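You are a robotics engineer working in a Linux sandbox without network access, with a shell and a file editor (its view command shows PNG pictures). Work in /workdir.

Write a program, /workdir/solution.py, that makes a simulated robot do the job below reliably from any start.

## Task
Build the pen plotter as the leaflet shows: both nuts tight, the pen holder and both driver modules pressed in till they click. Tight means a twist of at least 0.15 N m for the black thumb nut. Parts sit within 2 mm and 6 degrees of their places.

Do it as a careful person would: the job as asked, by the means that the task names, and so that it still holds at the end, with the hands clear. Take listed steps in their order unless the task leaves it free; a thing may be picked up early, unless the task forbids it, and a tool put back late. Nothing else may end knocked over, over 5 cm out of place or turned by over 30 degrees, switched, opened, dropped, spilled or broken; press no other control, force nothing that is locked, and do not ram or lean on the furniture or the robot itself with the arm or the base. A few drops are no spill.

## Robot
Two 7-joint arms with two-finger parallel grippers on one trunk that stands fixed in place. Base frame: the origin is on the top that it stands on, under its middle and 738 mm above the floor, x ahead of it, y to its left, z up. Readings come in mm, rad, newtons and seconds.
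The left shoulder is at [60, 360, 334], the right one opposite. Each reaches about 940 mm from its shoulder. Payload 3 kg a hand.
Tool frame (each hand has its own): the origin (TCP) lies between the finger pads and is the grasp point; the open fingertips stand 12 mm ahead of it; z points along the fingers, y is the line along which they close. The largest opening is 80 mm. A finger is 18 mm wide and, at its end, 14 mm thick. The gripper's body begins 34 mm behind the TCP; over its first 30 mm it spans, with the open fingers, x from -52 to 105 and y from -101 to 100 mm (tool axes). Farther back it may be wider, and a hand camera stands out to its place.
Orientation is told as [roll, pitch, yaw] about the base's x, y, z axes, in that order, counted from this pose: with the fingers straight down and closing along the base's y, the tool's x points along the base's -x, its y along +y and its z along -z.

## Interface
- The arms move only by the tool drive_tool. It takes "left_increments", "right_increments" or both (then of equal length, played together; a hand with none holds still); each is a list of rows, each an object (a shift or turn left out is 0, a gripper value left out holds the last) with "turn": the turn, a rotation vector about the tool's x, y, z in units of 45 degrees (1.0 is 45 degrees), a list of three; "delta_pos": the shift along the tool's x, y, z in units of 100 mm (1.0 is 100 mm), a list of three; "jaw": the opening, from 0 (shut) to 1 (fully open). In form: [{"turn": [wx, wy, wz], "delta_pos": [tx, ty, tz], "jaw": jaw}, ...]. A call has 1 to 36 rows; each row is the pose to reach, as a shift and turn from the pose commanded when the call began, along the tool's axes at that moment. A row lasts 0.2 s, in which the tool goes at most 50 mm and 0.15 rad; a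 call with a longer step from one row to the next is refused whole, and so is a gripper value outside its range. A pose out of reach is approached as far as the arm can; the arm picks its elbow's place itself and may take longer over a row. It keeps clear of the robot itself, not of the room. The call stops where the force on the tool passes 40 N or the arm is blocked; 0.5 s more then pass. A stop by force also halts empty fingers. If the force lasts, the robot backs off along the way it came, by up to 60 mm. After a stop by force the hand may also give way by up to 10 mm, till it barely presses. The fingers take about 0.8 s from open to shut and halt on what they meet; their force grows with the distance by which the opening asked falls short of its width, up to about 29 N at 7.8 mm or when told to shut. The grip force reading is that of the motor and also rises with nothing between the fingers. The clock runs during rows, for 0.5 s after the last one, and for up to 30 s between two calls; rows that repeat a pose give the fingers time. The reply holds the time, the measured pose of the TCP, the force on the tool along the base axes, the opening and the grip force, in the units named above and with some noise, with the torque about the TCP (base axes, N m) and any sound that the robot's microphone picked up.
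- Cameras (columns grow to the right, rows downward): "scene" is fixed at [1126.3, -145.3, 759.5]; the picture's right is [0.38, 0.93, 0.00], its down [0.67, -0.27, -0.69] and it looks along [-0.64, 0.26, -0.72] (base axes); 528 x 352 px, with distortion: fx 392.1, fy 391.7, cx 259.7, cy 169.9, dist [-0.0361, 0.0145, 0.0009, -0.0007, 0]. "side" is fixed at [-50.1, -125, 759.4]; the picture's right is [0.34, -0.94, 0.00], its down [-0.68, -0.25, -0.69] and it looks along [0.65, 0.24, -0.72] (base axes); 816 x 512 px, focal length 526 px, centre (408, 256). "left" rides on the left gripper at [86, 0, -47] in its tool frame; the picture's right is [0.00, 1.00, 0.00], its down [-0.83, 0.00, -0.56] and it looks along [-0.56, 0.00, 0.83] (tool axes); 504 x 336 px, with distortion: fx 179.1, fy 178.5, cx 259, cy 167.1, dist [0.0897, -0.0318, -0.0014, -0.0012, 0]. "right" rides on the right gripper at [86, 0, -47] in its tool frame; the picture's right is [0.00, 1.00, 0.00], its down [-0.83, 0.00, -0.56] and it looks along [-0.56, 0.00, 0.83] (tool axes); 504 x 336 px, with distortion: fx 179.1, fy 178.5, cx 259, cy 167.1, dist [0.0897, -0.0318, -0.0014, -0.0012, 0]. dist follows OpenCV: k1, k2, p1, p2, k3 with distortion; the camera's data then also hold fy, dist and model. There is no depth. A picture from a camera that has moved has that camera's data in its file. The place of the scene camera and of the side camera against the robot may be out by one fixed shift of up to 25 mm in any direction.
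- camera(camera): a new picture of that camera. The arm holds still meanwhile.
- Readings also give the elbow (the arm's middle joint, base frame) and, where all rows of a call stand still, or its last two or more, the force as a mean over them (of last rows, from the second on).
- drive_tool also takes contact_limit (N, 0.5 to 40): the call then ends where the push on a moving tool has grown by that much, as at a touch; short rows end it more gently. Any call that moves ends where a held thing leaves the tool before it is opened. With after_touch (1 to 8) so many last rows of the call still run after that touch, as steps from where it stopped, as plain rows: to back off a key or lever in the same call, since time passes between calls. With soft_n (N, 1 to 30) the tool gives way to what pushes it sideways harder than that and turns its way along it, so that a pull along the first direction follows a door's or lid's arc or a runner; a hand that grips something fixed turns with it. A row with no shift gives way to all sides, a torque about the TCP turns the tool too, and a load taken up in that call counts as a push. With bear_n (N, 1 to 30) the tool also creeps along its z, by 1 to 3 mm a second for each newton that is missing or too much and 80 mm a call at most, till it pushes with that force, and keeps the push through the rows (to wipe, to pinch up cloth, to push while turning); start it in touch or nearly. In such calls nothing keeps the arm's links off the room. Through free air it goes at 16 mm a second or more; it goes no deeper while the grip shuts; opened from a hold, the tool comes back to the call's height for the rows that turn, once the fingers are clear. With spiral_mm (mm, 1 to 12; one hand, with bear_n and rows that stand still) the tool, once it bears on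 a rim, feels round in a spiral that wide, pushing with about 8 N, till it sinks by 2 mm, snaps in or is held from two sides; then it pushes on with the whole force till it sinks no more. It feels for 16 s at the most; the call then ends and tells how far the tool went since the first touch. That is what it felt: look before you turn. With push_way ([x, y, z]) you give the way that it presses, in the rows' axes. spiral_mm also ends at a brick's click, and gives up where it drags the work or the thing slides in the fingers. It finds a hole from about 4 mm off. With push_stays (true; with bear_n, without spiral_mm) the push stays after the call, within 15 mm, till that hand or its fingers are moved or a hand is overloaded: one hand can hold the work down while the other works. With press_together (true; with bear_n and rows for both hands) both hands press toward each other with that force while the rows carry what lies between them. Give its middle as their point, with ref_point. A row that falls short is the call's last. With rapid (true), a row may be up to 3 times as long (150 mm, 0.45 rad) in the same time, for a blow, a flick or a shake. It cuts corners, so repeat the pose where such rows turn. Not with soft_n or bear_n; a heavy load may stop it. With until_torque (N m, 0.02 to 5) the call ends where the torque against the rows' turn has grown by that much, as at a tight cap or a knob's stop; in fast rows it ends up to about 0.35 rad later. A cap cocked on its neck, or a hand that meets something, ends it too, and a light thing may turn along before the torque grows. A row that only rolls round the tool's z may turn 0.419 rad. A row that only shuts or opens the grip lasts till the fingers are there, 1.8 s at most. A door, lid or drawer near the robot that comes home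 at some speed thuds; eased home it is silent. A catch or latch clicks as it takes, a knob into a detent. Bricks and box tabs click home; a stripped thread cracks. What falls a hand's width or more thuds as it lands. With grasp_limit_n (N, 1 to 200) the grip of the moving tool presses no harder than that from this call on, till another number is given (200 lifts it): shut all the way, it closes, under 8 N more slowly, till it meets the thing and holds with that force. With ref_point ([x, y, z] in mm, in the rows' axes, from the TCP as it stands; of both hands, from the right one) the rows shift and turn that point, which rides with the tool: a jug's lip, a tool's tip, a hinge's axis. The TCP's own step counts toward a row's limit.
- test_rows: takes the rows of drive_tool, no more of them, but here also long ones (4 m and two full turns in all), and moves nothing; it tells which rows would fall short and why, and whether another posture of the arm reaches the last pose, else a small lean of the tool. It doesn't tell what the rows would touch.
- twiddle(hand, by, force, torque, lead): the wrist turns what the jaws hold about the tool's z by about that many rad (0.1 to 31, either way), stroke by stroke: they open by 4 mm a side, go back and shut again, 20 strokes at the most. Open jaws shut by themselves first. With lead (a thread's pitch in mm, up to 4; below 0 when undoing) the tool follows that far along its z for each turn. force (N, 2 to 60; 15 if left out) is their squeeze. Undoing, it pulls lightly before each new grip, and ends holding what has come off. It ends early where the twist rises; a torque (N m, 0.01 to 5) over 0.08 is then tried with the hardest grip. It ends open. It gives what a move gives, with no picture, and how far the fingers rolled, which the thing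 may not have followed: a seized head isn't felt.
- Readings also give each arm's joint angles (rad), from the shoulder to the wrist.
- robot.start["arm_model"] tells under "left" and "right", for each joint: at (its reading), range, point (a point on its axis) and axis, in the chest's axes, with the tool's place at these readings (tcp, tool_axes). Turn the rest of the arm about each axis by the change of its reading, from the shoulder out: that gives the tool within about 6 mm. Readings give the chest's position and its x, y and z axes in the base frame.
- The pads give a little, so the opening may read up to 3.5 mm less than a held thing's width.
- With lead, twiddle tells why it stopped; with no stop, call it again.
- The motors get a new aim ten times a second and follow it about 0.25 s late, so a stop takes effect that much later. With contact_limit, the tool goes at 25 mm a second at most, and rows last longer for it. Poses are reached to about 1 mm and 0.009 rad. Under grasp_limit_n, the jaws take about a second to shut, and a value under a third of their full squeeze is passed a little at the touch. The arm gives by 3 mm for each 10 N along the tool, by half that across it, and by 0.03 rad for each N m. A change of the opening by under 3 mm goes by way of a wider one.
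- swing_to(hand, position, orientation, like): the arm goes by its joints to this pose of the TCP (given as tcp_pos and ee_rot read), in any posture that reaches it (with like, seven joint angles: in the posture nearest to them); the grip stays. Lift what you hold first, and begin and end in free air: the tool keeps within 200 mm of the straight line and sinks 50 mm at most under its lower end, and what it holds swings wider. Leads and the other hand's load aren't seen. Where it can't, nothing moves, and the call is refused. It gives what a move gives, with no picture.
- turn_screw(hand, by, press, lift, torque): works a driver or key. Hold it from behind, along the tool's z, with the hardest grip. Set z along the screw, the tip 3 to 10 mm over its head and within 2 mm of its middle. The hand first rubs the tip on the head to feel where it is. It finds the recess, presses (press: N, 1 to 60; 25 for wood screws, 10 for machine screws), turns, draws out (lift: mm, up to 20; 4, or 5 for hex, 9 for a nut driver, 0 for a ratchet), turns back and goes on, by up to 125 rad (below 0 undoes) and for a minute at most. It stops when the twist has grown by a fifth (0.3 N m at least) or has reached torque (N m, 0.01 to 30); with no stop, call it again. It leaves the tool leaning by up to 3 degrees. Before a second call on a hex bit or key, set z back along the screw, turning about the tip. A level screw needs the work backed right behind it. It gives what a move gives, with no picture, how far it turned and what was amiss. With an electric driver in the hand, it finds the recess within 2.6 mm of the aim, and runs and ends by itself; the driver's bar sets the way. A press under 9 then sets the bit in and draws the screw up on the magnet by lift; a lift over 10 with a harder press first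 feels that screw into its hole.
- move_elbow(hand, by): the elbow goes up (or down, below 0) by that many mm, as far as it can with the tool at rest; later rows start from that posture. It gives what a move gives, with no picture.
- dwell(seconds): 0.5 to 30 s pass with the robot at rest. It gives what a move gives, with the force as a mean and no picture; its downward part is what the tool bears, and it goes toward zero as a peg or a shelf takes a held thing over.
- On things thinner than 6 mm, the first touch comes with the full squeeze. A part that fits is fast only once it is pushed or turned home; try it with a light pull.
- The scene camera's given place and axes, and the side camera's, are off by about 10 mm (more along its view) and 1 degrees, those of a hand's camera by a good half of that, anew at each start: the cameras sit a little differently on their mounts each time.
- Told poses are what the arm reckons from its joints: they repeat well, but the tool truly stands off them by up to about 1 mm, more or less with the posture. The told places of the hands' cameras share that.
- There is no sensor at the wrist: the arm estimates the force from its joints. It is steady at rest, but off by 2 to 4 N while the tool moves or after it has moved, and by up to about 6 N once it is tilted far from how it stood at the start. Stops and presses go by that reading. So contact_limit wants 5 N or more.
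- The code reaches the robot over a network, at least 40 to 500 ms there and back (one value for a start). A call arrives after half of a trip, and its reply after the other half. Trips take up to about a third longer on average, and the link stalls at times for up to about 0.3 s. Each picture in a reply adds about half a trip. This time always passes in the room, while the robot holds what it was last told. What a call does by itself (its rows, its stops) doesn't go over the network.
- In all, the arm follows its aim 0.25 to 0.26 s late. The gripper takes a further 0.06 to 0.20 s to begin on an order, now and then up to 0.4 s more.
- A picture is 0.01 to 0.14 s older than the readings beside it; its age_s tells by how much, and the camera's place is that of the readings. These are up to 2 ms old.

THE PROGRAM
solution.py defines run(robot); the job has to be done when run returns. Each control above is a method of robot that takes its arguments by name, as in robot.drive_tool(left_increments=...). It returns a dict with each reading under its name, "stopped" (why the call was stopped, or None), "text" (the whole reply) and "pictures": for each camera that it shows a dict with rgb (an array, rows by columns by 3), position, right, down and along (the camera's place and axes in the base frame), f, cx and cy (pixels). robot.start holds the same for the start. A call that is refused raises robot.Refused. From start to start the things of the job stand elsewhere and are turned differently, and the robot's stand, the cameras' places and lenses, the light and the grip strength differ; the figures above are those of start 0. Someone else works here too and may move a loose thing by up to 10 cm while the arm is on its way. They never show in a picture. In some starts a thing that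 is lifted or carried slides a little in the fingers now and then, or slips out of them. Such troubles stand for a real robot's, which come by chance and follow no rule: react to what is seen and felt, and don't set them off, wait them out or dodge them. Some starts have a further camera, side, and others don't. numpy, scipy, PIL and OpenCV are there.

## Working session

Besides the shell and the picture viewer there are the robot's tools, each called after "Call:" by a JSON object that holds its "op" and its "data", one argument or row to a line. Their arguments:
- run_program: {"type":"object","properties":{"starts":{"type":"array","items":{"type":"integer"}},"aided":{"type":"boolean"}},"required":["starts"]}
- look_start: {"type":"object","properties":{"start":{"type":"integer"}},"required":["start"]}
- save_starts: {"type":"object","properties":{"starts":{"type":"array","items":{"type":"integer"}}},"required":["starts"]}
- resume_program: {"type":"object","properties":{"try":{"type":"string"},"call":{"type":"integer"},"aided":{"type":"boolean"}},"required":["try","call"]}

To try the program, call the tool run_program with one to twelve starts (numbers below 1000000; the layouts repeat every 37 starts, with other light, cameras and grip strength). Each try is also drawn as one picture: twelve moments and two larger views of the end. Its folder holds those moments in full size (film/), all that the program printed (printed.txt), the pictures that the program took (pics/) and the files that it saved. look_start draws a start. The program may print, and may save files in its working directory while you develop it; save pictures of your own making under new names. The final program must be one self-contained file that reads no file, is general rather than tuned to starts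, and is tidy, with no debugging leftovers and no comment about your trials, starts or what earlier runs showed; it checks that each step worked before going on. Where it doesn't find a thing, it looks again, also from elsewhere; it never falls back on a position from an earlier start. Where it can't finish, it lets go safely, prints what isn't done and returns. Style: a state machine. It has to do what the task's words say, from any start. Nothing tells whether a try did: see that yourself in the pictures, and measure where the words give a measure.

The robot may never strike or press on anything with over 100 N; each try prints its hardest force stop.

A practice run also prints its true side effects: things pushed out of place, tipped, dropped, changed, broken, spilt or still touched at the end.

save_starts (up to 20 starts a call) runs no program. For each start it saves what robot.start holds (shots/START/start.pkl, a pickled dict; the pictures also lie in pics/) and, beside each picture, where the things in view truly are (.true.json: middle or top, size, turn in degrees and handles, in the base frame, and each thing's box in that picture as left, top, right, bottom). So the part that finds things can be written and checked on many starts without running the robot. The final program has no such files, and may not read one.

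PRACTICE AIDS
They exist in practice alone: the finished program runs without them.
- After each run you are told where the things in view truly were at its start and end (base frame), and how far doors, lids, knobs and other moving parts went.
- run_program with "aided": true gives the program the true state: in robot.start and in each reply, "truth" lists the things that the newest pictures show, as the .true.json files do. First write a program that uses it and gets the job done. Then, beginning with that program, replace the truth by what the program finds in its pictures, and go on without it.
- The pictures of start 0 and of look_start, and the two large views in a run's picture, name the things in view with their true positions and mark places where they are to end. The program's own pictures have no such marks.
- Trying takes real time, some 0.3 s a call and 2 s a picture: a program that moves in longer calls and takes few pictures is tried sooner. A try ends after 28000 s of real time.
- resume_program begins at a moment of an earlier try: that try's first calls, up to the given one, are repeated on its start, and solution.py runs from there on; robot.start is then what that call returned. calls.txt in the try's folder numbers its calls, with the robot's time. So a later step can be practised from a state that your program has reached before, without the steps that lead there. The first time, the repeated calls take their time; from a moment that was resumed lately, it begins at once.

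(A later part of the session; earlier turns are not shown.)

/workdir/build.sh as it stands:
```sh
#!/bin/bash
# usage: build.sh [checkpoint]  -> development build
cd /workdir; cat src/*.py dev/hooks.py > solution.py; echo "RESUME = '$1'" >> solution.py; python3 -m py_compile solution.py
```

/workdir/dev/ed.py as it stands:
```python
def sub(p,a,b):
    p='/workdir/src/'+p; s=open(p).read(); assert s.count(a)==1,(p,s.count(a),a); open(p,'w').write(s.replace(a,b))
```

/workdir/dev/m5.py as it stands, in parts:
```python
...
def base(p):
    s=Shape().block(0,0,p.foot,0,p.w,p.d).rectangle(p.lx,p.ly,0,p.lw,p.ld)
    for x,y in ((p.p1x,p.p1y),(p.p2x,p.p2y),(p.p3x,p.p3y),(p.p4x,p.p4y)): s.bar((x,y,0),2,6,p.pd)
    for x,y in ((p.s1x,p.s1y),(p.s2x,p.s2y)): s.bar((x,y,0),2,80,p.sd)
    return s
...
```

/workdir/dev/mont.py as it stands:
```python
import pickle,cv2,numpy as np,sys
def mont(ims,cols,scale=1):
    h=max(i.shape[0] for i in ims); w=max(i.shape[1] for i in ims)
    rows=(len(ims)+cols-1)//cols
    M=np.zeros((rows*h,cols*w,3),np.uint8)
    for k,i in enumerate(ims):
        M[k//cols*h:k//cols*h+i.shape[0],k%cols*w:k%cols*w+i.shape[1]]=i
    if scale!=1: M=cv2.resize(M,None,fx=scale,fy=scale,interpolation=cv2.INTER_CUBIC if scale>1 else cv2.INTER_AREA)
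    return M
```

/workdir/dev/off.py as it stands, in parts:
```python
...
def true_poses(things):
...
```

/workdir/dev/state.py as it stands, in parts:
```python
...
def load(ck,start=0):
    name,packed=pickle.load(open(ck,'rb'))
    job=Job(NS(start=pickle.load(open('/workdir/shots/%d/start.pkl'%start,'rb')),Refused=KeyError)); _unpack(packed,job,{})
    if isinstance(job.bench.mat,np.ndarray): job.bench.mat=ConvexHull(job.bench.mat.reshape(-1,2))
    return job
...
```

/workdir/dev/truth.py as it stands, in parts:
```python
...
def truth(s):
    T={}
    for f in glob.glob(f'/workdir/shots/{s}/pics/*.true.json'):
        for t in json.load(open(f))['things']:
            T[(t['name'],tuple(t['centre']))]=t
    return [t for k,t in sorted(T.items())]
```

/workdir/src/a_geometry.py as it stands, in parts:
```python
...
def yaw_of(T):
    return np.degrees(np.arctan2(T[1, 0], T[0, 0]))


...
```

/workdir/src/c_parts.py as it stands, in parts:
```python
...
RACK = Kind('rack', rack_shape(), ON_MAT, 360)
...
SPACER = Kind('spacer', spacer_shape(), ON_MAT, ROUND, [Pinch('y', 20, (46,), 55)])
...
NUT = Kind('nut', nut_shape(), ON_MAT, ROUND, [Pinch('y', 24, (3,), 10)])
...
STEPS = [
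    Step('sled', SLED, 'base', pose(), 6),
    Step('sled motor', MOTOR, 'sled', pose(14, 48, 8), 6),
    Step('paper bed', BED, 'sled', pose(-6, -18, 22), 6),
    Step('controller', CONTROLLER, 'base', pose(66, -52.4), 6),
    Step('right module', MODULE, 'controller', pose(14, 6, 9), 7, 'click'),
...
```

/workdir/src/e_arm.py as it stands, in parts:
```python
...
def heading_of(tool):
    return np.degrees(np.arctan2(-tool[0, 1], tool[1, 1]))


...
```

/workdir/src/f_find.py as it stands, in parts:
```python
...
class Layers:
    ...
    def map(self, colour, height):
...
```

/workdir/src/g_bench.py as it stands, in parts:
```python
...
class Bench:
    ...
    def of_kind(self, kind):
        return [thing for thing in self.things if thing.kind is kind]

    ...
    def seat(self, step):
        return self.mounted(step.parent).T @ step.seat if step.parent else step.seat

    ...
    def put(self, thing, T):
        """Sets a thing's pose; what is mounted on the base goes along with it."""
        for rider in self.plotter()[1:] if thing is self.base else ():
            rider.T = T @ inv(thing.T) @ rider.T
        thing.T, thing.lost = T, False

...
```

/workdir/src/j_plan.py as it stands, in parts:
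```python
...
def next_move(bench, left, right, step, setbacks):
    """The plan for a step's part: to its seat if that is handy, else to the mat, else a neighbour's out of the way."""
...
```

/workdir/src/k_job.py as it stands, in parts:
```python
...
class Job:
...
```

```bash
cd /workdir && cat src/k_job.py
```

```text
# ----------------------------------------------------------------------------
# The job, as a state machine: each state is a method that gives the next one
# ----------------------------------------------------------------------------

PARKED = {'left': hand_pose(600, 330, 400), 'right': hand_pose(450, -480, 330)}
SURVEY = [(650, 110, 270, 0, 0), (720, 170, 260, -90, 10), (520, 200, 260, -90, 10), (330, 190, 260, -90, 10),
          (420, 110, 260, -170, 10), (330, 100, 260, -5, 10), (520, 90, 280, 85, 15)]
CALIBRATION = [(380, 0, 240, 0, 10), (480, -40, 240, 90, 15), (560, 20, 220, 170, 10)]
FAR, NEAR = 220, 85
LOW_FLOOR, HIGH_FLOOR = 40, 115
SEATED = 2.0
NUT_TRAVEL = 6.3
MOST_TRIES, MOST_SEARCHES, MOST_TROUBLES = 24, 3, 80


def around(point, reach):
    return point[0] - reach, point[0] + reach, point[1] - reach, point[1] + reach


class Job:
    def __init__(self, robot):
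        self.robot = robot
        self.left, self.right = Arm(robot, 'left'), Arm(robot, 'right')
        self.bench = Bench(robot)
        self.arm = self.left
        self.due = self.plan = self.origin = self.hold = self.hold_seen = None
        self.tries, self.setbacks = Counter(), []
        self.troubles = self.fumbles = 0
        self.inspected = self.ending = False
        self.state = self.survey

    def run(self):
        while self.state and self.troubles < MOST_TROUBLES:
            log('==', self.state.__name__, self.plan and self.plan.step.name)
            checkpoint(self, self.state)
            try:
                self.state = self.state()
            except (Trouble, self.robot.Refused) as trouble:
                print(f'{self.state.__name__}: {trouble}')
                log('TROUBLE', trouble)
                self.troubles += 1
                self.state = self.recover
        undone = [step.name for step in STEPS if not self.bench.mounted(step.name)]
        print(f'not done: {", ".join(undone)}' if undone else 'the plotter is built')

    # Moving and looking

    def travel(self, goal, floor, step=40, opening=None):
        arm = self.arm
        arm.lift_elbow()
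        load = apply(self.hold, arm.load.kind.cloud) if arm.load else None
        poses = arm.lines([arm.aim] + way(arm, goal, self.bench.cloud(arm.load), floor, load), step)
        poses = thinned(poses, step)
        while poses:
            count = arm.steady(poses)
            arm.move(*poses[:count], step=step + 5, opening=opening)
            poses = poses[count:]
            if poses:
                arm.lift_elbow()
        log('  elbow %.0f' % arm.elbow_side(arm.kinematics(arm.joints)[1])[0], arm.joints)

    def use(self, arm):
        """Parks the other arm, and measures this one's camera if that is yet to be done."""
        if arm is not self.arm:
            self.travel(PARKED[self.arm.side], 280)
            self.arm = arm
        if not arm.calibrated:
            views = self.look_from([camera_at(*place) for place in CALIBRATION], 170)
            quality = self.bench.adjust(views, self.bench.known(), (12, 9, 7, 5, 3, 2, 1.5), 0.3, arm.mount)
            log('calibrated', quality, to_twist(arm.mount.T))
            if quality < SURE:
                raise Trouble(f'the {arm.side} camera does not show what was expected')
            arm.calibrated = True

    def look_from(self, tools, floor=HIGH_FLOOR):
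        views = []
        for tool in tools:
            self.travel(tool, floor, opening=FULL_OPEN)
            views.append(self.bench.view(self.arm))
        return views

    def look_round(self, point, distance):
        """Views of a point from several sides; none if neither hand gets there."""
        for arm in (self.left, self.right):
            if len(lookouts(arm, self.bench, point, distance)) > 1:
                self.use(arm)
                return self.look_from(lookouts(arm, self.bench, point, distance))
        return []

    def look_over(self):
        return self.look_from([camera_at(*place) for place in SURVEY], 170)

    # Finding

    def survey(self):
        left, self.bench = self.left, Bench(self.robot)
        self.right.move(PARKED['right'], step=45)
        left.move(raised(left.aim, 380 - left.aim[2, 3]), hand_pose(600, 150, 380), step=45)
        quality = self.bench.take_stock(self.look_over(), left)
        log('stock', quality, to_twist(left.mount.T), [t.kind.name for t in self.bench.things if t.lost])
        if quality < SURE:
            raise Trouble('the pictures of the bench do not agree')
        left.calibrated = True
        return self.choose

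    def wanted(self):
        """The lost thing to search for next: each one once, and again those that the work can't do without."""
        lost = [thing for thing in self.bench.things if thing.lost]
        needed = [BASE] + [self.due.kind] if self.due else [BASE]
        for thing in self.bench.known(*self.bench.plotter()[1:]):
            needed = [kind for kind in needed if kind is not thing.kind]
        lost = [thing for thing in lost if thing.searches < (MOST_SEARCHES if thing.kind in needed else 1)]
        return min(lost, key=lambda thing: (thing.searches, thing.kind is not BASE), default=None)

    def search(self):
        """Looks for a lost thing round the place where it was, and then all over the bench."""
        thing = self.wanted()
        thing.searches += 1
        ruled_out = []
        if thing.T is not None:
            place = np.r_[thing.middle[:2], 20]
            self.spot(thing, self.look_round(place, FAR + 30 * (thing.searches - 1)), around(place, 200), ruled_out)
        if thing.lost:
            self.use(self.left)
            self.spot(thing, self.look_over(), BENCH, ruled_out)
        thing.upset = True
        return self.choose

    def spot(self, thing, views, area, ruled_out):
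        """Finds a thing in views from afar; one that may lie any way up is then looked at from near by."""
        bench = self.bench
        if not views:
            return
        if thing is bench.base and len(bench.plotter()) > 1:
            return bench.find_plotter(views, area)
        bench.notice(views, [other for other in bench.known(*bench.plotter()) if other.kind is not LEAFLET])
        bench.find(views, [other for other in bench.things if other.lost and not (other.upset and other.kind.pinches)
                           and (other is not bench.base or len(bench.plotter()) == 1)], area)
        was = thing.T
        for _ in range(2 if thing.lost and thing.kind.pinches else 0):
            thing.T, _ = bench.hunt(views, thing, area, ruled_out)
            near = self.look_round(thing.middle, NEAR)
            if near:
                if norm(thing.middle - bench.base.middle) < 200:
                    bench.measure_plotter(near)
                T, quality = bench.hunt(near, thing, around(thing.middle, 30 + thing.kind.size / 3))
                log('  hunted', thing.kind.name, '%.2f' % quality, apply(T, thing.kind.middle), 'lean %.0f yaw %.0f' % (lean_of(T), yaw_of(T)))
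                for view in near: keep_picture(view, [s for s in bench.sights([view], thing, [T]) if not s.match(1.5)])
                if quality > SURE:
                    return bench.put(thing, T)
            ruled_out.append(thing.middle)
            thing.T = was

    # Planning

    def choose(self):
        bench, self.plan = self.bench, None
        self.due = step = next((step for step in STEPS if not bench.mounted(step.name)), None)
        if self.ending:
            return self.finish
        if self.wanted():
            return self.search
        if step is None:
            return self.finish if self.inspected else self.inspect
        self.tries[step.name] += 1
        if bench.base.lost or self.tries[step.name] > MOST_TRIES:
            return self.give_up
        for part in bench.known(*bench.plotter()):
            if part.kind is step.kind and bench.is_seated(step, part.T) and (part.fastened or not step.fastening):
                part.step = step
                return self.choose
        self.plan = plan = next_move(bench, self.left, self.right, step, self.setbacks)
        if plan is None and self.setbacks:
            self.setbacks = []
            return self.choose
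        if plan is None:
            return self.give_up
        log('plan %.0f' % plan.cost, plan.arm.side, plan.part.kind.name, plan.step.name, 'w %.0f' % plan.grip.width, plan.grip.tool[:3, 3], 'turns %.0f %.0f' % (plan.source_turn, plan.target_turn), 'from', attitude(self.grasp_pose()), 'to', attitude(bench.seat(plan.step) @ pose(yaw=plan.target_turn) @ plan.grip.tool), 'lean %.0f -> %.0f' % (lean_of(plan.part.T), lean_of(bench.seat(plan.step))))
        return self.approach

    # Picking up

    def grasp_pose(self):
        return self.plan.part.T @ pose(yaw=self.plan.source_turn) @ self.plan.grip.tool

    def approach(self):
        """Comes down toward the part, and measures it again from two heights."""
        self.use(self.plan.arm)
        arm, bench, part, grip = self.arm, self.bench, self.plan.part, self.plan.grip
        tool = self.grasp_pose()
        away = grip.away(tool)
        self.travel(shifted(tool, away * np.clip(124 - tool[2, 3], 50, HOVER)), HIGH_FLOOR, 35, FULL_OPEN)
        points = apply(part.T, part.kind.cloud) - tool[:3, 3]
        close = 22 + max(5, (points @ away)[norm(np.cross(points, away), axis=1) < 65].max())
        roomy = hand_clearance(shifted(tool, away * close), hand_shape(FULL_OPEN), bench.cloud(part)) > 8
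        if not roomy:
            arm.set_opening(grip.opening)
        for opening in (FULL_OPEN if roomy else grip.opening, grip.opening):
            bench.check(bench.view(arm), part)
            if part.lost or self.wanted():
                return self.choose
            arm.move(shifted(self.grasp_pose(), away * close), step=20, opening=opening)
        return self.grasp

    def grasp(self):
        arm, bench, plan = self.arm, self.bench, self.plan
        part, goal = plan.part, self.grasp_pose()
        self.origin, self.hold = part.T, None
        if arm.feel(goal, 4) and apart(arm.tool, goal)[0] > 2:
            raise Trouble('the fingers met something on their way')
        arm.set_opening(0)
        if not -4 < arm.gap - plan.grip.width < 2.5:
            raise Trouble(f'the fingers closed to {arm.gap:.0f} mm')
        centred = shifted(goal, goal[:3, 1] * ((arm.tool - goal)[:3, 3] @ goal[:3, 1]))
        self.hold = inv(arm.tool) @ centred @ inv(plan.grip.tool)
        arm.load, arm.load_gap, part.fastened, self.fumbles = part, arm.gap, False, 0
        view = bench.view(arm)
        seen = Unknown(np.eye(4), spread((1.5, 0.5, 2), (0.5, 4, 1)))
        sights = bench.sights([view], part, view.hand + [seen, self.hold])
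        fit(sights, [seen])
        log('  gripped %.2f' % agreement(sights), to_twist(seen.T) * [1, 1, 1, 57, 57, 57])
        keep_picture(view, sights)
        self.hold_seen = seen.T @ self.hold
        if plan.step.parent and bench.has_entered(plan.step, part.T):
            turns = part.kind.turns(bench.seat(plan.step))
            plan.target_turn = min(turns, key=lambda turn: apart(self.seated_tool(turn), arm.tool)[1])
            return self.insert
        return self.lift

    def lift(self):
        """Frees the part, straight up unless something overhangs it."""
        arm, part = self.arm, self.plan.part
        points = apply(arm.tool, np.vstack([hand_shape(arm.gap).cloud(8), apply(self.hold, part.kind.cloud)]))
        overhung = not self.plan.grip.plumb and Relief(self.bench.cloud(part), 0).rise(points) > 30
        way_out = -arm.tool[:3, 2] * 70 if overhung else Z * (8 + RACK_DEPTH.get(part.kind, 4))
        if arm.feel(shifted(arm.aim, way_out), 5, 15):
            arm.load = self.hold = None
            raise Trouble(f'the {part.kind.name} does not come free')
        return self.carry

    # Putting in place

    def seated_tool(self, turn=None):
        turn = self.plan.target_turn if turn is None else turn
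        return self.bench.seat(self.plan.step) @ pose(yaw=turn) @ inv(self.hold)

    def height_left(self):
        return (self.arm.tool @ self.hold)[2, 3] - self.bench.seat(self.plan.step)[2, 3]

    def carry(self):
        floor = HIGH_FLOOR if self.bench.base.lost else LOW_FLOOR
        self.travel(raised(self.seated_tool(), self.plan.step.stroke + MARGIN), floor, 25)
        return self.align

    def follow_slide(self, view):
        """Fits the held part to a view; what has changed since it was gripped is a slide in the fingers."""
        down = unit(-self.arm.tool[2, :3] * (1, 0, 1))
        F, fits = frame(np.c_[np.cross(Y, down), Y, down], 8 * Z), []
        for depth in (0, 3, 6, 9):
            slide = Unknown(pose(z=depth), spread((0.3 if self.plan.grip.plumb else 2, 0.2, 2), (0.3, 3, 0.3)))
            sights = self.bench.sights([view], self.plan.part, view.hand + [F, slide, inv(F) @ self.hold_seen])
            fits.append((fit(sights, [slide], (4, 2.5, 1.5)) - 0.005 * depth, slide.T))
        quality, slide = max(fits, key=lambda f: f[0])
        distance, angle = apart(slide, np.eye(4))
        log('  load', np.array([f[0] for f in fits]), to_twist(slide) * [1, 1, 1, 57, 57, 57], 'middle', apply(self.arm.tool @ F @ slide @ inv(F) @ self.hold, self.plan.part.kind.middle))
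        if quality > SURE - 0.1 and (distance > 1 or angle > 1.5):
            log('  SLID')
            self.hold, self.hold_seen = (F @ slide @ inv(F) @ hold for hold in (self.hold, self.hold_seen))

    def align(self):
        """Measures part and plotter from just above the seat, and brings the part down to its mouth."""
        arm, bench, step = self.arm, self.bench, self.plan.step
        for above in (4, 2) if step.parent else (4,):
            view = bench.view(arm)
            self.follow_slide(view)
            if step.parent and bench.measure_plotter([view]) < SURE:
                bench.lose(bench.base)
                return self.set_down
            if step.fastening == 'screw' and lean_of(self.hold @ DOWN) > 3:
                return self.set_down
            arm.feel(raised(self.seated_tool(), step.stroke + above), 4, 8)
        return self.insert

    def insert(self):
        arm, step = self.arm, self.plan.step
        arm.heard, rim = '', step.stroke - 2.5
        arm.feel(raised(self.seated_tool(), max(-3, min(step.stroke - 9, self.height_left() - 3))), 1.2, 8)
        log('  left %.1f' % self.height_left(), (arm.tool - self.seated_tool())[:2, 3])
        if not step.parent:
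            return self.release
        if self.height_left() > rim:
            arm.push(10, 1.5)
            log('  pushed %.1f' % self.height_left(), (arm.tool - self.seated_tool())[:2, 3])
        if self.height_left() > rim and step.fastening != 'screw':
            arm.push(10, 1, spiral_mm=3)
            log('  spiral %.1f' % self.height_left(), (arm.tool - self.seated_tool())[:2, 3])
        if step.fastening:
            return self.click if step.fastening == 'click' else self.screw
        for _ in range(3):
            if self.height_left() > SEATED:
                arm.feel(raised(arm.tool, -self.height_left() - 4), 3, 10)
                log('  on %.1f' % self.height_left(), (arm.tool - self.seated_tool())[:2, 3])
            if self.height_left() > SEATED:
                arm.push(10, 1.5)
        if self.height_left() > SEATED:
            raise Trouble(f'the {step.name} does not go in')
        return self.release

    def click(self):
        arm = self.arm
        for force in (25, 30):
            if 'snap' not in arm.heard:
                arm.push(force, 2)
                log('  clicked %.1f' % self.height_left(), arm.heard)
        if 'snap' not in arm.heard and self.height_left() > 1:
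            raise Trouble(f'the {self.plan.step.name} does not click in')
        self.plan.part.fastened = True
        return self.release

    def screw(self):
        """Runs the nut down two turns at a time, and in between sets the hand back on the stud's axis."""
        arm, bench, part, step = self.arm, self.bench, self.plan.part, self.plan.step
        arm.load, self.hold = None, inv(self.plan.grip.tool)
        for _ in range(8):
            stop = arm.read(self.robot.twiddle(hand=arm.side, by=13, lead=1.0, torque=0.25))['stopped'] or ''
            view, part.T = bench.view(arm), raised(bench.seat(step), NUT_TRAVEL / 2)
            bench.measure_plotter([view])
            quality, shown, part.T = bench.try_at([view], part, raised(bench.seat(step), 3), (6, 4, 2, 1.5), 0.5, 0, 4)
            log('  twiddle %.1f' % self.height_left(), (arm.tool - self.seated_tool())[:2, 3], '%.2f %.2f' % (quality, shown), np.array(bench.off_seat(step, part.T)))
            if quality < GONE and shown > 0.3:
                raise Trouble(f'the {step.name} is not on its stud')
            if 'torque asked' in stop or 'too hard' in stop:
                part.fastened = True
                return self.release
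            arm.move(hand_pose(*raised(self.seated_tool(), NUT_TRAVEL)[:3, 3], heading_of(arm.aim)), step=5)
        raise Trouble(f'the {step.name} does not get tight')

    def withdraw(self):
        """Opens the fingers and backs away."""
        arm, grip = self.arm, self.plan.grip
        arm.load = None
        arm.set_opening(max(arm.gap, grip.opening))
        arm.move(shifted(arm.aim, grip.away(arm.aim) * (30 if grip.plumb else 70)), step=10)

    def release(self):
        bench, part, step = self.bench, self.plan.part, self.plan.step
        as_planned = step.name != 'landing' and abs(self.height_left()) < 4
        part.T = bench.seat(step) if step.parent or as_planned else self.arm.tool @ self.hold
        if step.parent:
            part.step, self.inspected = step, False
        elif not as_planned:
            bench.lose(part, part.kind.toppled(bench.seat(step)))
        self.withdraw()
        if step.parent:
            view = bench.view(self.arm)
            bench.measure_plotter([view])
            bench.confirm([view], part)
        return self.choose

    # Recovering

    def recover(self):
        """After a trouble: tries again with what the hand holds, or else frees the hand and plans anew."""
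        arm, plan = self.arm, self.plan
        self.tries[self.due.name if self.due else 'look'] += 1
        self.ending |= self.tries['look'] > MOST_TRIES
        if not self.left.calibrated:
            return self.survey if self.tries['look'] < MOST_SEARCHES else None
        if arm.holds():
            self.fumbles += 1
            return (self.carry, self.set_down, self.set_down, self.let_go)[min(self.fumbles, 4) - 1]
        if plan and not arm.load:
            self.setbacks.append(plan)
        if plan and self.origin is not None and not plan.part.step:
            seats = [raised(self.bench.seat(plan.step), height) for height in (0, 4)] if plan.step.parent else []
            self.bench.lose(plan.part, self.origin, *seats)
            if arm.load:
                plan.part.T = shifted(arm.tool @ self.hold, -Z * (arm.tool @ self.hold)[2, 3])
        return self.back_off

    def back_off(self):
        try:
            if self.plan and self.origin is not None:
                self.withdraw()
        finally:
            self.arm.load = self.plan = self.origin = None
        return self.choose

    def set_down(self):
        """Takes the held part to the mat, to begin with it afresh."""
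        arm, plan = self.arm, self.plan
        if plan.step.parent:
            self.setbacks.append(plan)
        grip = Grip(inv(self.hold), plan.grip.width)
        self.plan = Mover(self.bench, plan.part, []).landing(arm, grip, arm.aim) or plan
        return self.let_go if self.plan is plan else self.carry

    def let_go(self):
        """Lowers the held part onto whatever is under it, and leaves it there."""
        arm, part = self.arm, self.plan.part
        if self.fumbles < 5:
            arm.feel(raised(arm.aim, -apply(arm.aim @ self.hold, part.kind.corners)[:, 2].min()), 5, 8)
        part.T = arm.tool @ self.hold
        self.bench.lose(part, part.T)
        return self.back_off

    # Ending

    def inspect(self):
        """Looks at the whole plotter once more; what is amiss is then searched for and done again."""
        bench = self.bench
        views = self.look_round(apply(bench.base.T, 50 * Z), 150)
        if views and bench.measure_plotter(views) < SURE:
            bench.lose(bench.base)
        else:
            for part in bench.plotter()[1:]:
                if part.step and not part.fastened:
                    bench.confirm(views, part)
        self.inspected = True
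        return self.choose

    def give_up(self):
        print(f'cannot get on with the {self.due.name}')
        self.ending = True
        return self.finish

    def finish(self):
        self.ending = True
        self.use(self.left)
        self.travel(hand_pose(*HUB, 300), 200)
        return None


def run(robot):
    Job(robot).run()
```

```bash
cd /workdir && cat dev/hooks.py dev/off.py dev/pl.py dev/state.py dev/lg.sh dev/ed.py
```

```text
import os as _os, time as _time, pickle as _pickle, traceback as _tb, types as _types, sys as _sys
np.set_printoptions(precision=2, suppress=True, linewidth=200)
_LOG = open('log.txt', 'w')
_SPY = []
LIMIT = 2600
def log(*a):
    print(*a, file=_LOG, flush=True)
def attitude(T):
    return '%s h%.0f p%.0f r%.0f' % (T[:3, 3].round(), heading_of(T), np.degrees(np.arctan2(T[2, 0], -T[2, 2])), np.degrees(np.arcsin(T[2, 1])))
def keep_picture(view, sights):
    if not hasattr(view, 'drawn'):
        view.drawn = cv2.resize((255 * (view.rgb / 255) ** 0.7).astype(np.uint8)[:, :, ::-1], None, fx=3, fy=3, interpolation=cv2.INTER_CUBIC)
        view.number = _SPY[0].n
    for s in sights:
        if s.view is view and len(s.points):
            for (x, y), m, st in zip(view.pixels(apply(s.to_camera(), s.points))[0], s.misfit(), s.strength):
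                cv2.circle(view.drawn, (int(((x + .5) * 3 - .5) * 16), int(((y + .5) * 3 - .5) * 16)), 13, (0, 255, 0) if abs(m) < 0.8 and st > LEAST_EDGE else (0, 0, 255), -1, cv2.LINE_AA, 4)
    cv2.imwrite('fit%03d.jpg' % view.number, view.drawn[::-1, ::-1], [cv2.IMWRITE_JPEG_QUALITY, 90])
def _pack(o, job, seen):
    if isinstance(o, Kind): return ('K', o.name)
    if isinstance(o, Step) and o.parent: return ('S', o.name)
    if isinstance(o, ConvexHull): return ('H', o.points[o.vertices])
    if isinstance(o, Spy): return ('R',)
    if isinstance(o, Shape) or isinstance(o, View): return ('V', None)
    if isinstance(o, _types.MethodType): return ('M', o.__name__)
    if isinstance(o, (list, tuple, set)): return ('L', type(o).__name__, [_pack(x, job, seen) for x in o])
    if isinstance(o, dict): return ('D', type(o).__name__, [(_pack(k, job, seen), _pack(v, job, seen)) for k, v in o.items()])
    if type(o).__name__ in globals() and hasattr(o, '__dict__') and isinstance(globals()[type(o).__name__], type):
        if id(o) in seen: return ('I', id(o))
        seen.add(id(o)); return ('O', id(o), type(o).__name__, {k: _pack(v, job, seen) for k, v in o.__dict__.items()})
    return ('V', o)
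def _unpack(p, job, made):
    t = p[0]
    if t == 'K': return next(k for k in SUPPLY if k.name == p[1])
    if t == 'S': return next(k for k in STEPS if k.name == p[1])
    if t == 'H': return ConvexHull(p[1])
    if t == 'R': return job.robot
    if t == 'M': return getattr(job, p[1])
    if t == 'L': return {'list': list, 'tuple': tuple, 'set': set}[p[1]](_unpack(x, job, made) for x in p[2])
    if t == 'D':
        import collections
        return {'dict': dict, 'Counter': collections.Counter}[p[1]]({_unpack(k, job, made): _unpack(v, job, made) for k, v in p[2]})
    if t == 'I': return made[p[1]]
    if t == 'O':
        o = made[p[1]] = job if p[2] == 'Job' else object.__new__(globals()[p[2]])
        for k, v in p[3].items(): o.__dict__[k] = _unpack(v, job, made)
        return o
    return p[1]
def checkpoint(job, state):
    _os.makedirs('ck', exist_ok=True)
    if _time.time() - _SPY[0].t0 > LIMIT: raise RuntimeError('development limit reached')
    _pickle.dump((state.__name__, _pack(job, job, set())), open('ck/%03d_%s.pkl' % (_SPY[0].n, state.__name__), 'wb'))
class Spy:
    def __init__(self, robot):
        self.robot, self.start, self.Refused = robot, robot.start, robot.Refused
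        self.n, self.t0, self.truth = 0, _time.time(), {}
        self.tape = open('tape.pkl', 'wb')
        self.keep('start', {}, robot.start)
        _SPY[:] = [self]
    def keep(self, name, kw, rep):
        slim = rep
        if isinstance(rep, dict):
            slim = dict(rep)
            slim['pictures'] = {c: {k: v for k, v in p.items() if k != 'rgb'} for c, p in rep.get('pictures', {}).items()}
            for t in rep.get('truth') or []:
                key = (tuple(t['centre']), t.get('yaw'), t.get('tilt'))
                if key not in self.truth.setdefault(t['name'], set()):
                    if self.n: log('     TRUE', t['name'], t['centre'], t.get('yaw'), t.get('tilt'), t.get('foot_top_z'))
                    self.truth[t['name']].add(key)
        _pickle.dump((name, kw, slim), self.tape); self.tape.flush()
    def __getattr__(self, name):
        def call(**kw):
            self.n += 1
            if self.n > 1200 or _time.time() - self.t0 > LIMIT: raise RuntimeError('development limit reached')
            brief = ' '.join('%s=%s' % (k.replace('_increments', ''), len(v) if k.endswith('increments') else np.round(v, 2).tolist() if isinstance(v, (list, float)) else v) for k, v in kw.items())
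            try:
                rep = getattr(self.robot, name)(**kw)
            except self.Refused as e:
                log('  #%d %s %s REFUSED %s' % (self.n, name, brief, e)); self.keep(name, kw, str(e)); raise
            side = kw.get('hand') or ('right' if 'right_increments' in kw else 'left')
            extra = [l for l in rep['text'].split('\n') if not l.startswith(('left_', 'right_', 'chest', 'time', 'left joints', 'right joints', 'taken', 'truth'))]
            if name == 'camera':
                log('  #%d camera %s' % (self.n, kw['camera']))
            elif side + '_tcp_pos' in rep:
                log('  #%d t=%.0f %s' % (self.n, rep['time'], brief if name == 'drive_tool' else name + ' ' + brief), np.array(rep[side + '_tcp_pos']), np.degrees(rep[side + '_ee_rot']).round(1), 'F', np.array(rep[side + '_ft_force']), 'gap', rep[side + '_finger_gap'], *extra)
            else:
                log('  #%d %s' % (self.n, name), *extra)
            self.keep(name, kw, rep)
            return rep
        return call
_run = run
def run(robot):
    spy = Spy(robot)
    try:
        import signal
        def late(*a): raise RuntimeError('development alarm')
        signal.signal(signal.SIGALRM, late); signal.alarm(LIMIT + 200)
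    except Exception as e:
        log('no alarm', e)
    try:
        if RESUME:
            name, packed = _pickle.load(open(RESUME, 'rb'))
            spy.n = int(_os.path.basename(RESUME)[:3])
            spy.start = _pickle.load(open('/workdir/shots/0/start.pkl', 'rb'))
            job = Job(spy); _unpack(packed, job, {})
            job.state = getattr(job, name)
            job.run()
        else:
            _run(spy)
    except Exception:
        log(_tb.format_exc()); print(_tb.format_exc()[-400:])
    log('real time %.0f' % (_time.time() - spy.t0))
import sys,pickle,glob,os,json,time; sys.path.insert(0,'/workdir/dev')
SRC=''.join(open(f).read() for f in sorted(glob.glob('/workdir/src/*.py')))
exec(compile(SRC,'SRC','exec'))
from mont import mont
from truth import truth
np.set_printoptions(precision=2,suppress=True,linewidth=170)
def picture(f):
    p=json.load(open(f[:-4]+'.json')); p['rgb']=cv2.imread(f)[:,:,::-1]; return p
def mkview(f,mount,gap=80,slack=(0.4,0.06)):
    v=View(picture(f)); v.name=f
    v.tool=v.told@inv(CAMERA); v.slack=Unknown(np.eye(4),spread(*slack))
    v.links=[v.tool,v.slack,CAMERA,mount]; v.blockers=[(hand_shape(gap),[v.tool,v.slack])]
    return v
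def draw(v,sights,sc=3,box=None):
    im=cv2.resize((255*(v.rgb/255)**0.7).astype(np.uint8)[:,:,::-1],None,fx=sc,fy=sc,interpolation=cv2.INTER_CUBIC)
    for s in sights:
        if s.view is not v or not len(s.points): continue
        uv=v.pixels(apply(s.to_camera(),s.points))[0]; m=s.misfit()
        for (x,y),mm,st in zip(uv,m,s.strength):
            col=(0,255,0) if abs(mm)<0.8 and st>LEAST_EDGE else (0,0,255)
            cv2.circle(im,(int(((x+.5)*sc-.5)*16),int(((y+.5)*sc-.5)*16)),12,col,-1,cv2.LINE_AA,4)
    if box is not None: im=im[max(0,box[1])*sc:box[3]*sc,max(0,box[0])*sc:box[2]*sc]
    return np.ascontiguousarray(im[::-1,::-1])
def ortho(v,T,x0,x1,y0,y1,z,res):
    xs,ys=np.meshgrid(np.arange(x0,x1,res),np.arange(y1,y0,-res))
    uv,ins=v.project(apply(T,np.stack([xs,ys,0*xs+z],-1)))
    im=(255*(np.clip(v.sample(v.rgb,uv),0,255)/255)**0.7).astype(np.uint8)[:,:,::-1]*ins[...,None].astype(np.uint8)
    return np.ascontiguousarray(im)
def grid(im,x0,x1,y0,y1,res,step=10):
    for x in range(int(np.ceil(x0/step)*step),int(x1),step):
        u=int(round((x-x0)/res)); cv2.line(im,(u,0),(u,6),(0,255,255)); cv2.putText(im,str(x),(u-8,18),0,0.35,(0,255,255))
        for y in range(int(np.ceil(y0/step)*step),int(y1),step): cv2.circle(im,(u,int(round((y1-y)/res))),1,(0,255,255),-1)
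    for y in range(int(np.ceil(y0/step)*step),int(y1),step):
        w=int(round((y1-y)/res)); cv2.putText(im,str(y),(2,w+3),0,0.35,(0,255,255))
    return im
NAMES={'plotter base':'base','bed sled':'sled','paper bed':'bed','plotter gantry':'gantry','sled motor':'motor','spacer tube':'spacer','controller board':'controller','plotter pen':'pen','black thumb nut':'nut','driver module':'module','pen holder':'holder','pen plotter leaflet':'leaflet'}
def true_poses(things):
    out=[]
    for t in things:
        k=NAMES.get(t['name'])
        if k is None: continue
        T=pose(t['centre'][0],t['centre'][1],t['foot_top_z'][0],t['yaw'])
        if k=='base': T=raised(T,16)
        if k=='nut' and T[2,3]<2: T[2,3]=2
        if k=='motor': T=T@pose(0,24.5)
        if k=='leaflet': T=T@pose(0,-96,1,roll=63)
        out.append((k,T))
        if k=='holder': out.append(('rack',raised(T@pose(24,-31),-6)))
    return out
VERBOSE=[False]
def log(*a):
    if VERBOSE[0]: print(*a)
from off import *
from types import SimpleNamespace as NS
for s in map(int,sys.argv[1:]):
    t0=time.time(); robot=NS(start=pickle.load(open(f'../shots/{s}/start.pkl','rb')))
    J=Job(robot); B=J.bench; B.mat=np.array([[170,-90],[885,-90],[885,400],[170,400]],np.float32)
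    for k,T in true_poses(truth(s)):
        t=next(t for t in B.things if t.kind.name==k and t.T is None); B.put(t,T)
    line=''
    for step in STEPS:
        for n in range(4):
            m=next_move(B,J.left,J.right,step,{})
            if m is None: line+=' [%s NO]'%step.name; part=next(t for t in B.of_kind(step.kind) if not t.step); break
            part,st,p=m
            if p.cost>16 or st is not step: line+=' %s%s%s %.0f:%s%.0f/%.0f'%('' if st is step else st.name[:4]+'-','R-'*(p.arm.side=='right'),part.kind.name[:3],p.cost,p.pinch.across,heading_of(p.grip),np.degrees(np.arcsin(p.grip[2,0])))
            if st is step: break
            part.T=st.seat
        part.T=B.seat(step); part.step=step
    print(s,'%.0fs'%(time.time()-t0),line,flush=True)
from tape import *
import types as _types
H=open('/workdir/dev/hooks.py').read(); exec(H[H.index('def _unpack'):H.index('def checkpoint')])
def keep_picture(*a): pass
def checkpoint(*a): pass
def load(ck,start=0):
    name,packed=pickle.load(open(ck,'rb'))
    job=Job(NS(start=pickle.load(open('/workdir/shots/%d/start.pkl'%start,'rb')),Refused=KeyError)); _unpack(packed,job,{})
    if isinstance(job.bench.mat,np.ndarray): job.bench.mat=ConvexHull(job.bench.mat.reshape(-1,2))
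    return job
def views_of(job,files,gap=80):
    job.left.gap=gap
    return [job.bench.as_view(picture(f),job.left) for f in files]
#!/bin/bash
# lg.sh RUN [from-call] [to-call] : compact log
f=$(ls -d /workdir/runs/$1* | head -1)/log.txt
awk -v a=${2:-0} -v b=${3:-99999} '{ if ($1 ~ /^#[0-9]+/) n=substr($1,2)+0; if (n>=a && n<=b) print }' $f | grep -v "camera left\|camera right" | sed -e 's/ hardest press of base[^N]*N//; s/ stops so far: [0-9]*//; s/stopped in row \([0-9]*\) ([a-z]* hand): the force on the tool changed.*/TOUCH \1/; s/  */ /g; s/\[ /[/g; s/ \]/]/g; s/contact_limit/cl/; s/push_way=\[[^]]*\]//'
def sub(p,a,b):
    p='/workdir/src/'+p; s=open(p).read(); assert s.count(a)==1,(p,s.count(a),a); open(p,'w').write(s.replace(a,b))
```

```bash
cd /workdir/dev && ls ../shots | tr '\n' ' ' && cat truth.py tape.py && cat >> off.py <<'E'
def attitude(T):
    return '%s h%.0f p%.0f r%.0f' % (T[:3, 3].round(), heading_of(T), np.degrees(np.arctan2(T[2, 0], -T[2, 2])), np.degrees(np.arcsin(T[2, 1])))
from types import SimpleNamespace as NS
def true_job(s):
    robot=NS(start=pickle.load(open(f'/workdir/shots/{s}/start.pkl','rb')))
    J=Job(robot); B=J.bench; B.mat=ConvexHull(np.array([[170,-90],[885,-90],[885,400],[170,400]],float))
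    for k,T in true_poses(truth(s)):
        t=next(t for t in B.things if t.kind.name==k and t.T is None); B.put(t,T)
    return J
E
cat > pl.py <<'E'
from off import *
for s in map(int,sys.argv[1:]):
    t0=time.time(); J=true_job(s); B=J.bench
    line=''; slowest=0
    for step in STEPS:
        for n in range(4):
            t1=time.time(); p=next_move(B,J.left,J.right,step,[]); slowest=max(slowest,time.time()-t1)
            if p is None: line+=' [%s NO]'%step.name; part=next(t for t in B.of_kind(step.kind) if not t.step); break
            part,st=p.part,p.step; g=p.grip.tool
            if p.cost>16 or st is not step: line+=' %s%s%s %.0f:w%.0f h%.0f/%.0f'%('' if st is step else st.name[:4]+'-','R-'*(p.arm.side=='right'),part.kind.name[:3],p.cost,p.grip.width,heading_of(g),np.degrees(np.arcsin(g[2,0])))
            if st is step: break
            part.T=st.seat
        part.T=B.seat(step); part.step=step
    print(s,'%.0fs/%.0f'%(time.time()-t0,slowest),line,flush=True)
E
export OMP_NUM_THREADS=1 OPENBLAS_NUM_THREADS=1; (python3 pl.py $(seq 0 18) > /tmp/pl1.txt 2>&1 &) ; python3 pl.py $(seq 19 36) > /tmp/pl2.txt 2>&1; sleep 20; cat /tmp/pl1.txt /tmp/pl2.txt
```

```text
0 1 10 11 12 13 14 15 16 17 18 19 2 20 21 22 23 24 25 26 27 28 29 3 30 31 32 33 34 35 36 4 5 6 7 8 9 import json,glob
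def truth(s):
    T={}
    for f in glob.glob(f'/workdir/shots/{s}/pics/*.true.json'):
        for t in json.load(open(f))['things']:
            T[(t['name'],tuple(t['centre']))]=t
    return [t for k,t in sorted(T.items())]
from off import *
from types import SimpleNamespace as NS
def tape(run):
    f=open(glob.glob('/workdir/runs/'+run+'*')[0]+'/tape.pkl','rb'); out=[]
    while True:
        try: out.append(pickle.load(f))
        except EOFError: return out
Still running in the background as job /tmp/bash_jobs.1000/d42fe694f160 (pid 5410).
```

```bash
cat /tmp/pl1.txt /tmp/pl2.txt; ps aux | grep pl.py | head
```

```text
0 37s/12  con 32:w58 h-90/42 stop-nut 9:w24 h-0/13
1 31s/8  stop-nut 9:w24 h-0/-13 mot 27:w18 h-0/34
2 27s/6  sle 19:w56 h-90/26 stop-nut 19:w24 h-0/34
3 32s/10  spa 17:w20 h-0/34 stop-nut 24:w24 h-0/42
4 30s/6  stop-nut 11:w24 h-0/19 stop-nut 8:w24 h-0/13
5 37s/8  sle 27:w40 h-0/13 mot 25:w18 h-180/-19 spa 18:w20 h-0/42 stop-nut 9:w24 h-0/-13 mot 21:w18 h-90/26 hol 18:w22 h90/34
6 38s/9  stop-nut 8:w24 h-0/13 stop-nut 19:w24 h-0/34 mot 17:w18 h-90/13
7 36s/8  mot 22:w18 h-0/7 stop-nut 4:w24 h-0/-7 stop-nut 4:w24 h-0/-7 mot 23:w18 h-90/34 hol 22:w22 h90/26
8 41s/8  stop-nut 5:w24 h-0/-7 mot 21:w18 h-0/19 hol 40:w22 h-90/42
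9 31s/7  mot 30:w18 h-180/-26 stop-nut 11:w24 h-0/19 mot 19:w18 h-90/19
10 36s/10  stop-nut 4:w24 h-0/-7 stop-nut 9:w24 h-0/-13 mot 19:w18 h-90/13
11 37s/9  stop-nut 4:w24 h-0/-7 stop-nut 4:w24 h-0/-7 hol 18:w22 h-90/-19
12 37s/10  spa 17:w20 h-0/34 stop-nut 12:w24 h-0/19 hol 17:w60 h-0/-13
13 33s/7  stop-nut 8:w24 h-0/13
14 38s/12  spa 18:w20 h-0/42 stop-nut 11:w24 h-0/19 mot 20:w18 h-0/19
15 33s/8  stop-nut 14:w24 h-0/26 stop-nut 8:w24 h-0/13
19 31s/7  stop-nut 5:w24 h-0/-7 stop-nut 19:w24 h-0/34 mot 17:w18 h-90/19 hol 16:w22 h90/26
20 28s/6 
21 29s/6  stop-nut 8:w24 h-0/13 stop-nut 7:w24 h-0/7 mot 17:w18 h-90/13
22 31s/7  spa 16:w20 h-0/34 stop-nut 5:w24 h-0/-7 stop-nut 8:w24 h-0/13 hol 38:w22 h-90/42
23 32s/10  stop-nut 4:w24 h-0/-7 stop-nut 11:w24 h-0/19 hol 17:w22 h90/19
24 32s/8  stop-nut 4:w24 h-0/-7 mot 24:w18 h-90/42 hol 26:w22 h90/26
25 32s/8  mot 26:w18 h-180/-19 spa 16:w20 h-0/34 stop-nut 11:w24 h-0/19
26 41s/10  stop-nut 6:w24 h-0/7 stop-nut 9:w24 h-0/13 mot 22:w18 h-90/26
27 40s/6  mot 16:w18 h-0/7 stop-R-spa 28:w20 h-0/0 stop-R-nut 43:w24 h-0/34 hol 40:w22 h-90/42
28 34s/9  stop-nut 6:w24 h-0/7
29 30s/7  stop-nut 9:w24 h-0/-13 mot 22:w18 h-90/26
30 33s/7  stop-nut 14:w24 h-0/26 stop-nut 8:w24 h-0/13
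31 37s/10  spa 16:w20 h-0/34 stop-nut 5:w24 h-0/7 stop-nut 14:w24 h-0/26
32 28s/7  stop-nut 4:w24 h-0/-7
33 38s/10  stop-nut 8:w24 h-0/-13 stop-nut 4:w24 h-0/-7
34 35s/9  stop-nut 4:w24 h-0/-7 stop-nut 22:w24 h-0/34
35 37s/10  mot 25:w18 h-90/-26 spa 17:w20 h-0/34 stop-nut 4:w24 h-0/-7 mot 24:w18 h-90/34
agent     5440  0.0  0.0   4320  2644 ?        S    05:48   0:00 grep pl.py
```

```bash
sleep 45; cd /workdir/dev; tail -n 3 /tmp/pl1.txt; tail -n 1 /tmp/pl2.txt; export OMP_NUM_THREADS=1 OPENBLAS_NUM_THREADS=1; cat > t1.py <<'E'
from off import *
for s in range(37):
    J=true_job(s); B=J.bench
    print(s,[t.T[:2,3].round() for t in B.of_kind(NUT)],[t.T[:2,3].round() for t in B.of_kind(SPACER)],B.base.T[:2,3].round(),'%.0f'%yaw_of(B.base.T), 'rack',B.of_kind(RACK)[0].T[:2,3].round())
E
python3 t1.py
```

```text
15 33s/8  stop-nut 14:w24 h-0/26 stop-nut 8:w24 h-0/13
16 38s/11  stop-nut 19:w24 h-0/34 mot 17:w18 h90/-13
17 40s/8  stop-mot 11:w18 h-90/19 stop-nut 9:w24 h-0/-13 stop-nut 24:w24 h-0/42 mot 23:w18 h-90/26 hol 39:w22 h-90/42
36 41s/8  mot 17:w18 h-0/7 stop-nut 8:w24 h-0/13 stop-nut 23:w24 h-0/42 hol 31:w60 h-180/19
0 [array([779.,  43.]), array([859.,  98.])] [array([267., 217.]), array([320., 139.])] [554. 218.] 2 rack [746. 270.]
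1 [array([714.,  65.]), array([778., -72.])] [array([238., 156.]), array([269., 209.])] [522. 168.] -10 rack [753. 193.]
2 [array([702., -59.]), array([904., 130.])] [array([219., 186.]), array([389., 172.])] [536. 172.] -10 rack [778. 221.]
3 [array([707.,  31.]), array([846., -57.])] [array([222., 221.]), array([226., 105.])] [527. 140.] -12 rack [790. 152.]
4 [array([844.,  55.]), array([858., 149.])] [array([225., 126.]), array([349., 257.])] [529. 115.] 1 rack [752. 167.]
5 [array([802., -15.]), array([840., 193.])] [array([207., 213.]), array([371., 153.])] [544. 216.] 4 rack [735. 228.]
6 [array([787., -35.]), array([838., -37.])] [array([246., 181.]), array([267., 129.])] [520. 152.] 8 rack [757. 159.]
7 [array([769., -14.]), array([830.,  81.])] [array([244., 132.]), array([250., 212.])] [549. 170.] 11 rack [772. 206.]
8 [array([758.,   0.]), array([824.,  56.])] [array([289., 171.]), array([295., 270.])] [551. 176.] 4 rack [739. 147.]
9 [array([711.,  61.]), array([808., -49.])] [array([263., 158.]), array([277., 115.])] [531. 149.] 1 rack [740. 178.]
10 [array([795.,  22.]), array([858.,  98.])] [array([266., 172.]), array([272., 235.])] [534. 183.] -7 rack [763. 168.]
11 [array([779.,   2.]), array([829., 106.])] [array([242., 212.]), array([244., 131.])] [546. 179.] -12 rack [765. 232.]
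12 [array([750.,  54.]), array([867.,  76.])] [array([220., 218.]), array([225., 128.])] [525. 185.] 6 rack [761. 185.]
13 [array([645.,  15.]), array([804.,  -1.])] [array([235., 118.]), array([254., 164.])] [523. 171.] 12 rack [765. 158.]
14 [array([765.,  15.]), array([851.,  62.])] [array([245., 273.]), array([261., 146.])] [531. 187.] -3 rack [787. 199.]
15 [array([829., -37.]), array([852., 119.])] [array([222., 121.]), array([275., 168.])] [541. 130.] -3 rack [764. 244.]
16 [array([717., -58.]), array([838., -59.])] [array([230., 171.]), array([279., 278.])] [552. 159.] -3 rack [772. 199.]
17 [array([791., -42.]), array([844., -66.])] [array([265., 148.]), array([396., 193.])] [561. 154.] -4 rack [766. 153.]
18 [array([804., -26.]), array([906., 130.])] [array([254., 252.]), array([300., 272.])] [523. 124.] 9 rack [719. 162.]
19 [array([777., -43.]), array([833., -58.])] [array([278., 200.]), array([292., 144.])] [531. 130.] 14 rack [766. 150.]
20 [array([774.,  88.]), array([783.,  22.])] [array([236., 103.]), array([384., 305.])] [512. 164.] 4 rack [717. 227.]
21 [array([835.,  60.]), array([846., 122.])] [array([257., 136.]), array([365., 279.])] [530. 129.] 1 rack [721. 198.]
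22 [array([788., -23.]), array([843., 108.])] [array([262., 284.]), array([264., 114.])] [518. 145.] 2 rack [729. 163.]
23 [array([782.,  -6.]), array([851.,  49.])] [array([278., 258.]), array([286., 165.])] [538. 140.] 11 rack [747. 224.]
24 [array([797.,   0.]), array([818., 147.])] [array([235., 134.]), array([277., 161.])] [510. 128.] 0 rack [711. 145.]
25 [array([787.,  27.]), array([805., -33.])] [array([247.,  94.]), array([247., 246.])] [553. 107.] -1 rack [745. 152.]
26 [array([782., -25.]), array([822.,  25.])] [array([208., 176.]), array([275., 160.])] [525. 127.] -6 rack [746. 153.]
27 [array([715.,  41.]), array([872., -31.])] [array([254., 127.]), array([264., 302.])] [531. 175.] 1 rack [732. 153.]
28 [array([775., -27.]), array([796.,  67.])] [array([226., 136.]), array([260., 196.])] [522. 121.] 0 rack [756. 195.]
29 [array([783.,  63.]), array([838.,  49.])] [array([278., 170.]), array([285., 107.])] [556. 145.] 3 rack [760. 205.]
30 [array([812., -60.]), array([855.,  99.])] [array([235., 150.]), array([244., 106.])] [518. 134.] -1 rack [734. 170.]
31 [array([829., 122.]), array([879., 101.])] [array([213., 201.]), array([236., 146.])] [535. 123.] 5 rack [754. 262.]
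32 [array([751.,  49.]), array([796.,  37.])] [array([250., 140.]), array([341., 274.])] [526. 184.] 7 rack [752. 172.]
33 [array([777., -57.]), array([824.,  78.])] [array([224., 106.]), array([243., 200.])] [549. 165.] -8 rack [766. 233.]
34 [array([741., -67.]), array([897.,  76.])] [array([230., 101.]), array([261., 185.])] [540. 153.] -1 rack [788. 180.]
35 [array([765.,  56.]), array([812.,  43.])] [array([213., 208.]), array([279., 132.])] [569. 158.] 1 rack [765. 206.]
36 [array([795., -15.]), array([866., -14.])] [array([258., 115.]), array([281., 269.])] [540. 161.] 2 rack [760. 170.]
```

```bash
tail -n 1 /tmp/pl1.txt; ps aux | grep pl.py | head -3
```

```text
17 40s/8  stop-mot 11:w18 h-90/19 stop-nut 9:w24 h-0/-13 stop-nut 24:w24 h-0/42 mot 23:w18 h-90/26 hol 39:w22 h-90/42
agent     5483  0.0  0.0   4320  2648 ?        S    05:50   0:00 grep pl.py
```

```bash
cd /workdir/dev; tail -n 1 /tmp/pl1.txt; python3 - <<'E'
from ed import sub
sub('k_job.py',"        bench, self.plan = self.bench, None\n        self.due","        bench, self.plan, self.origin = self.bench, None, None\n        self.due")
E
cd ..; ./build.sh
```

```text
17 40s/8  stop-mot 11:w18 h-90/19 stop-nut 9:w24 h-0/-13 stop-nut 24:w24 h-0/42 mot 23:w18 h-90/26 hol 39:w22 h-90/42
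```

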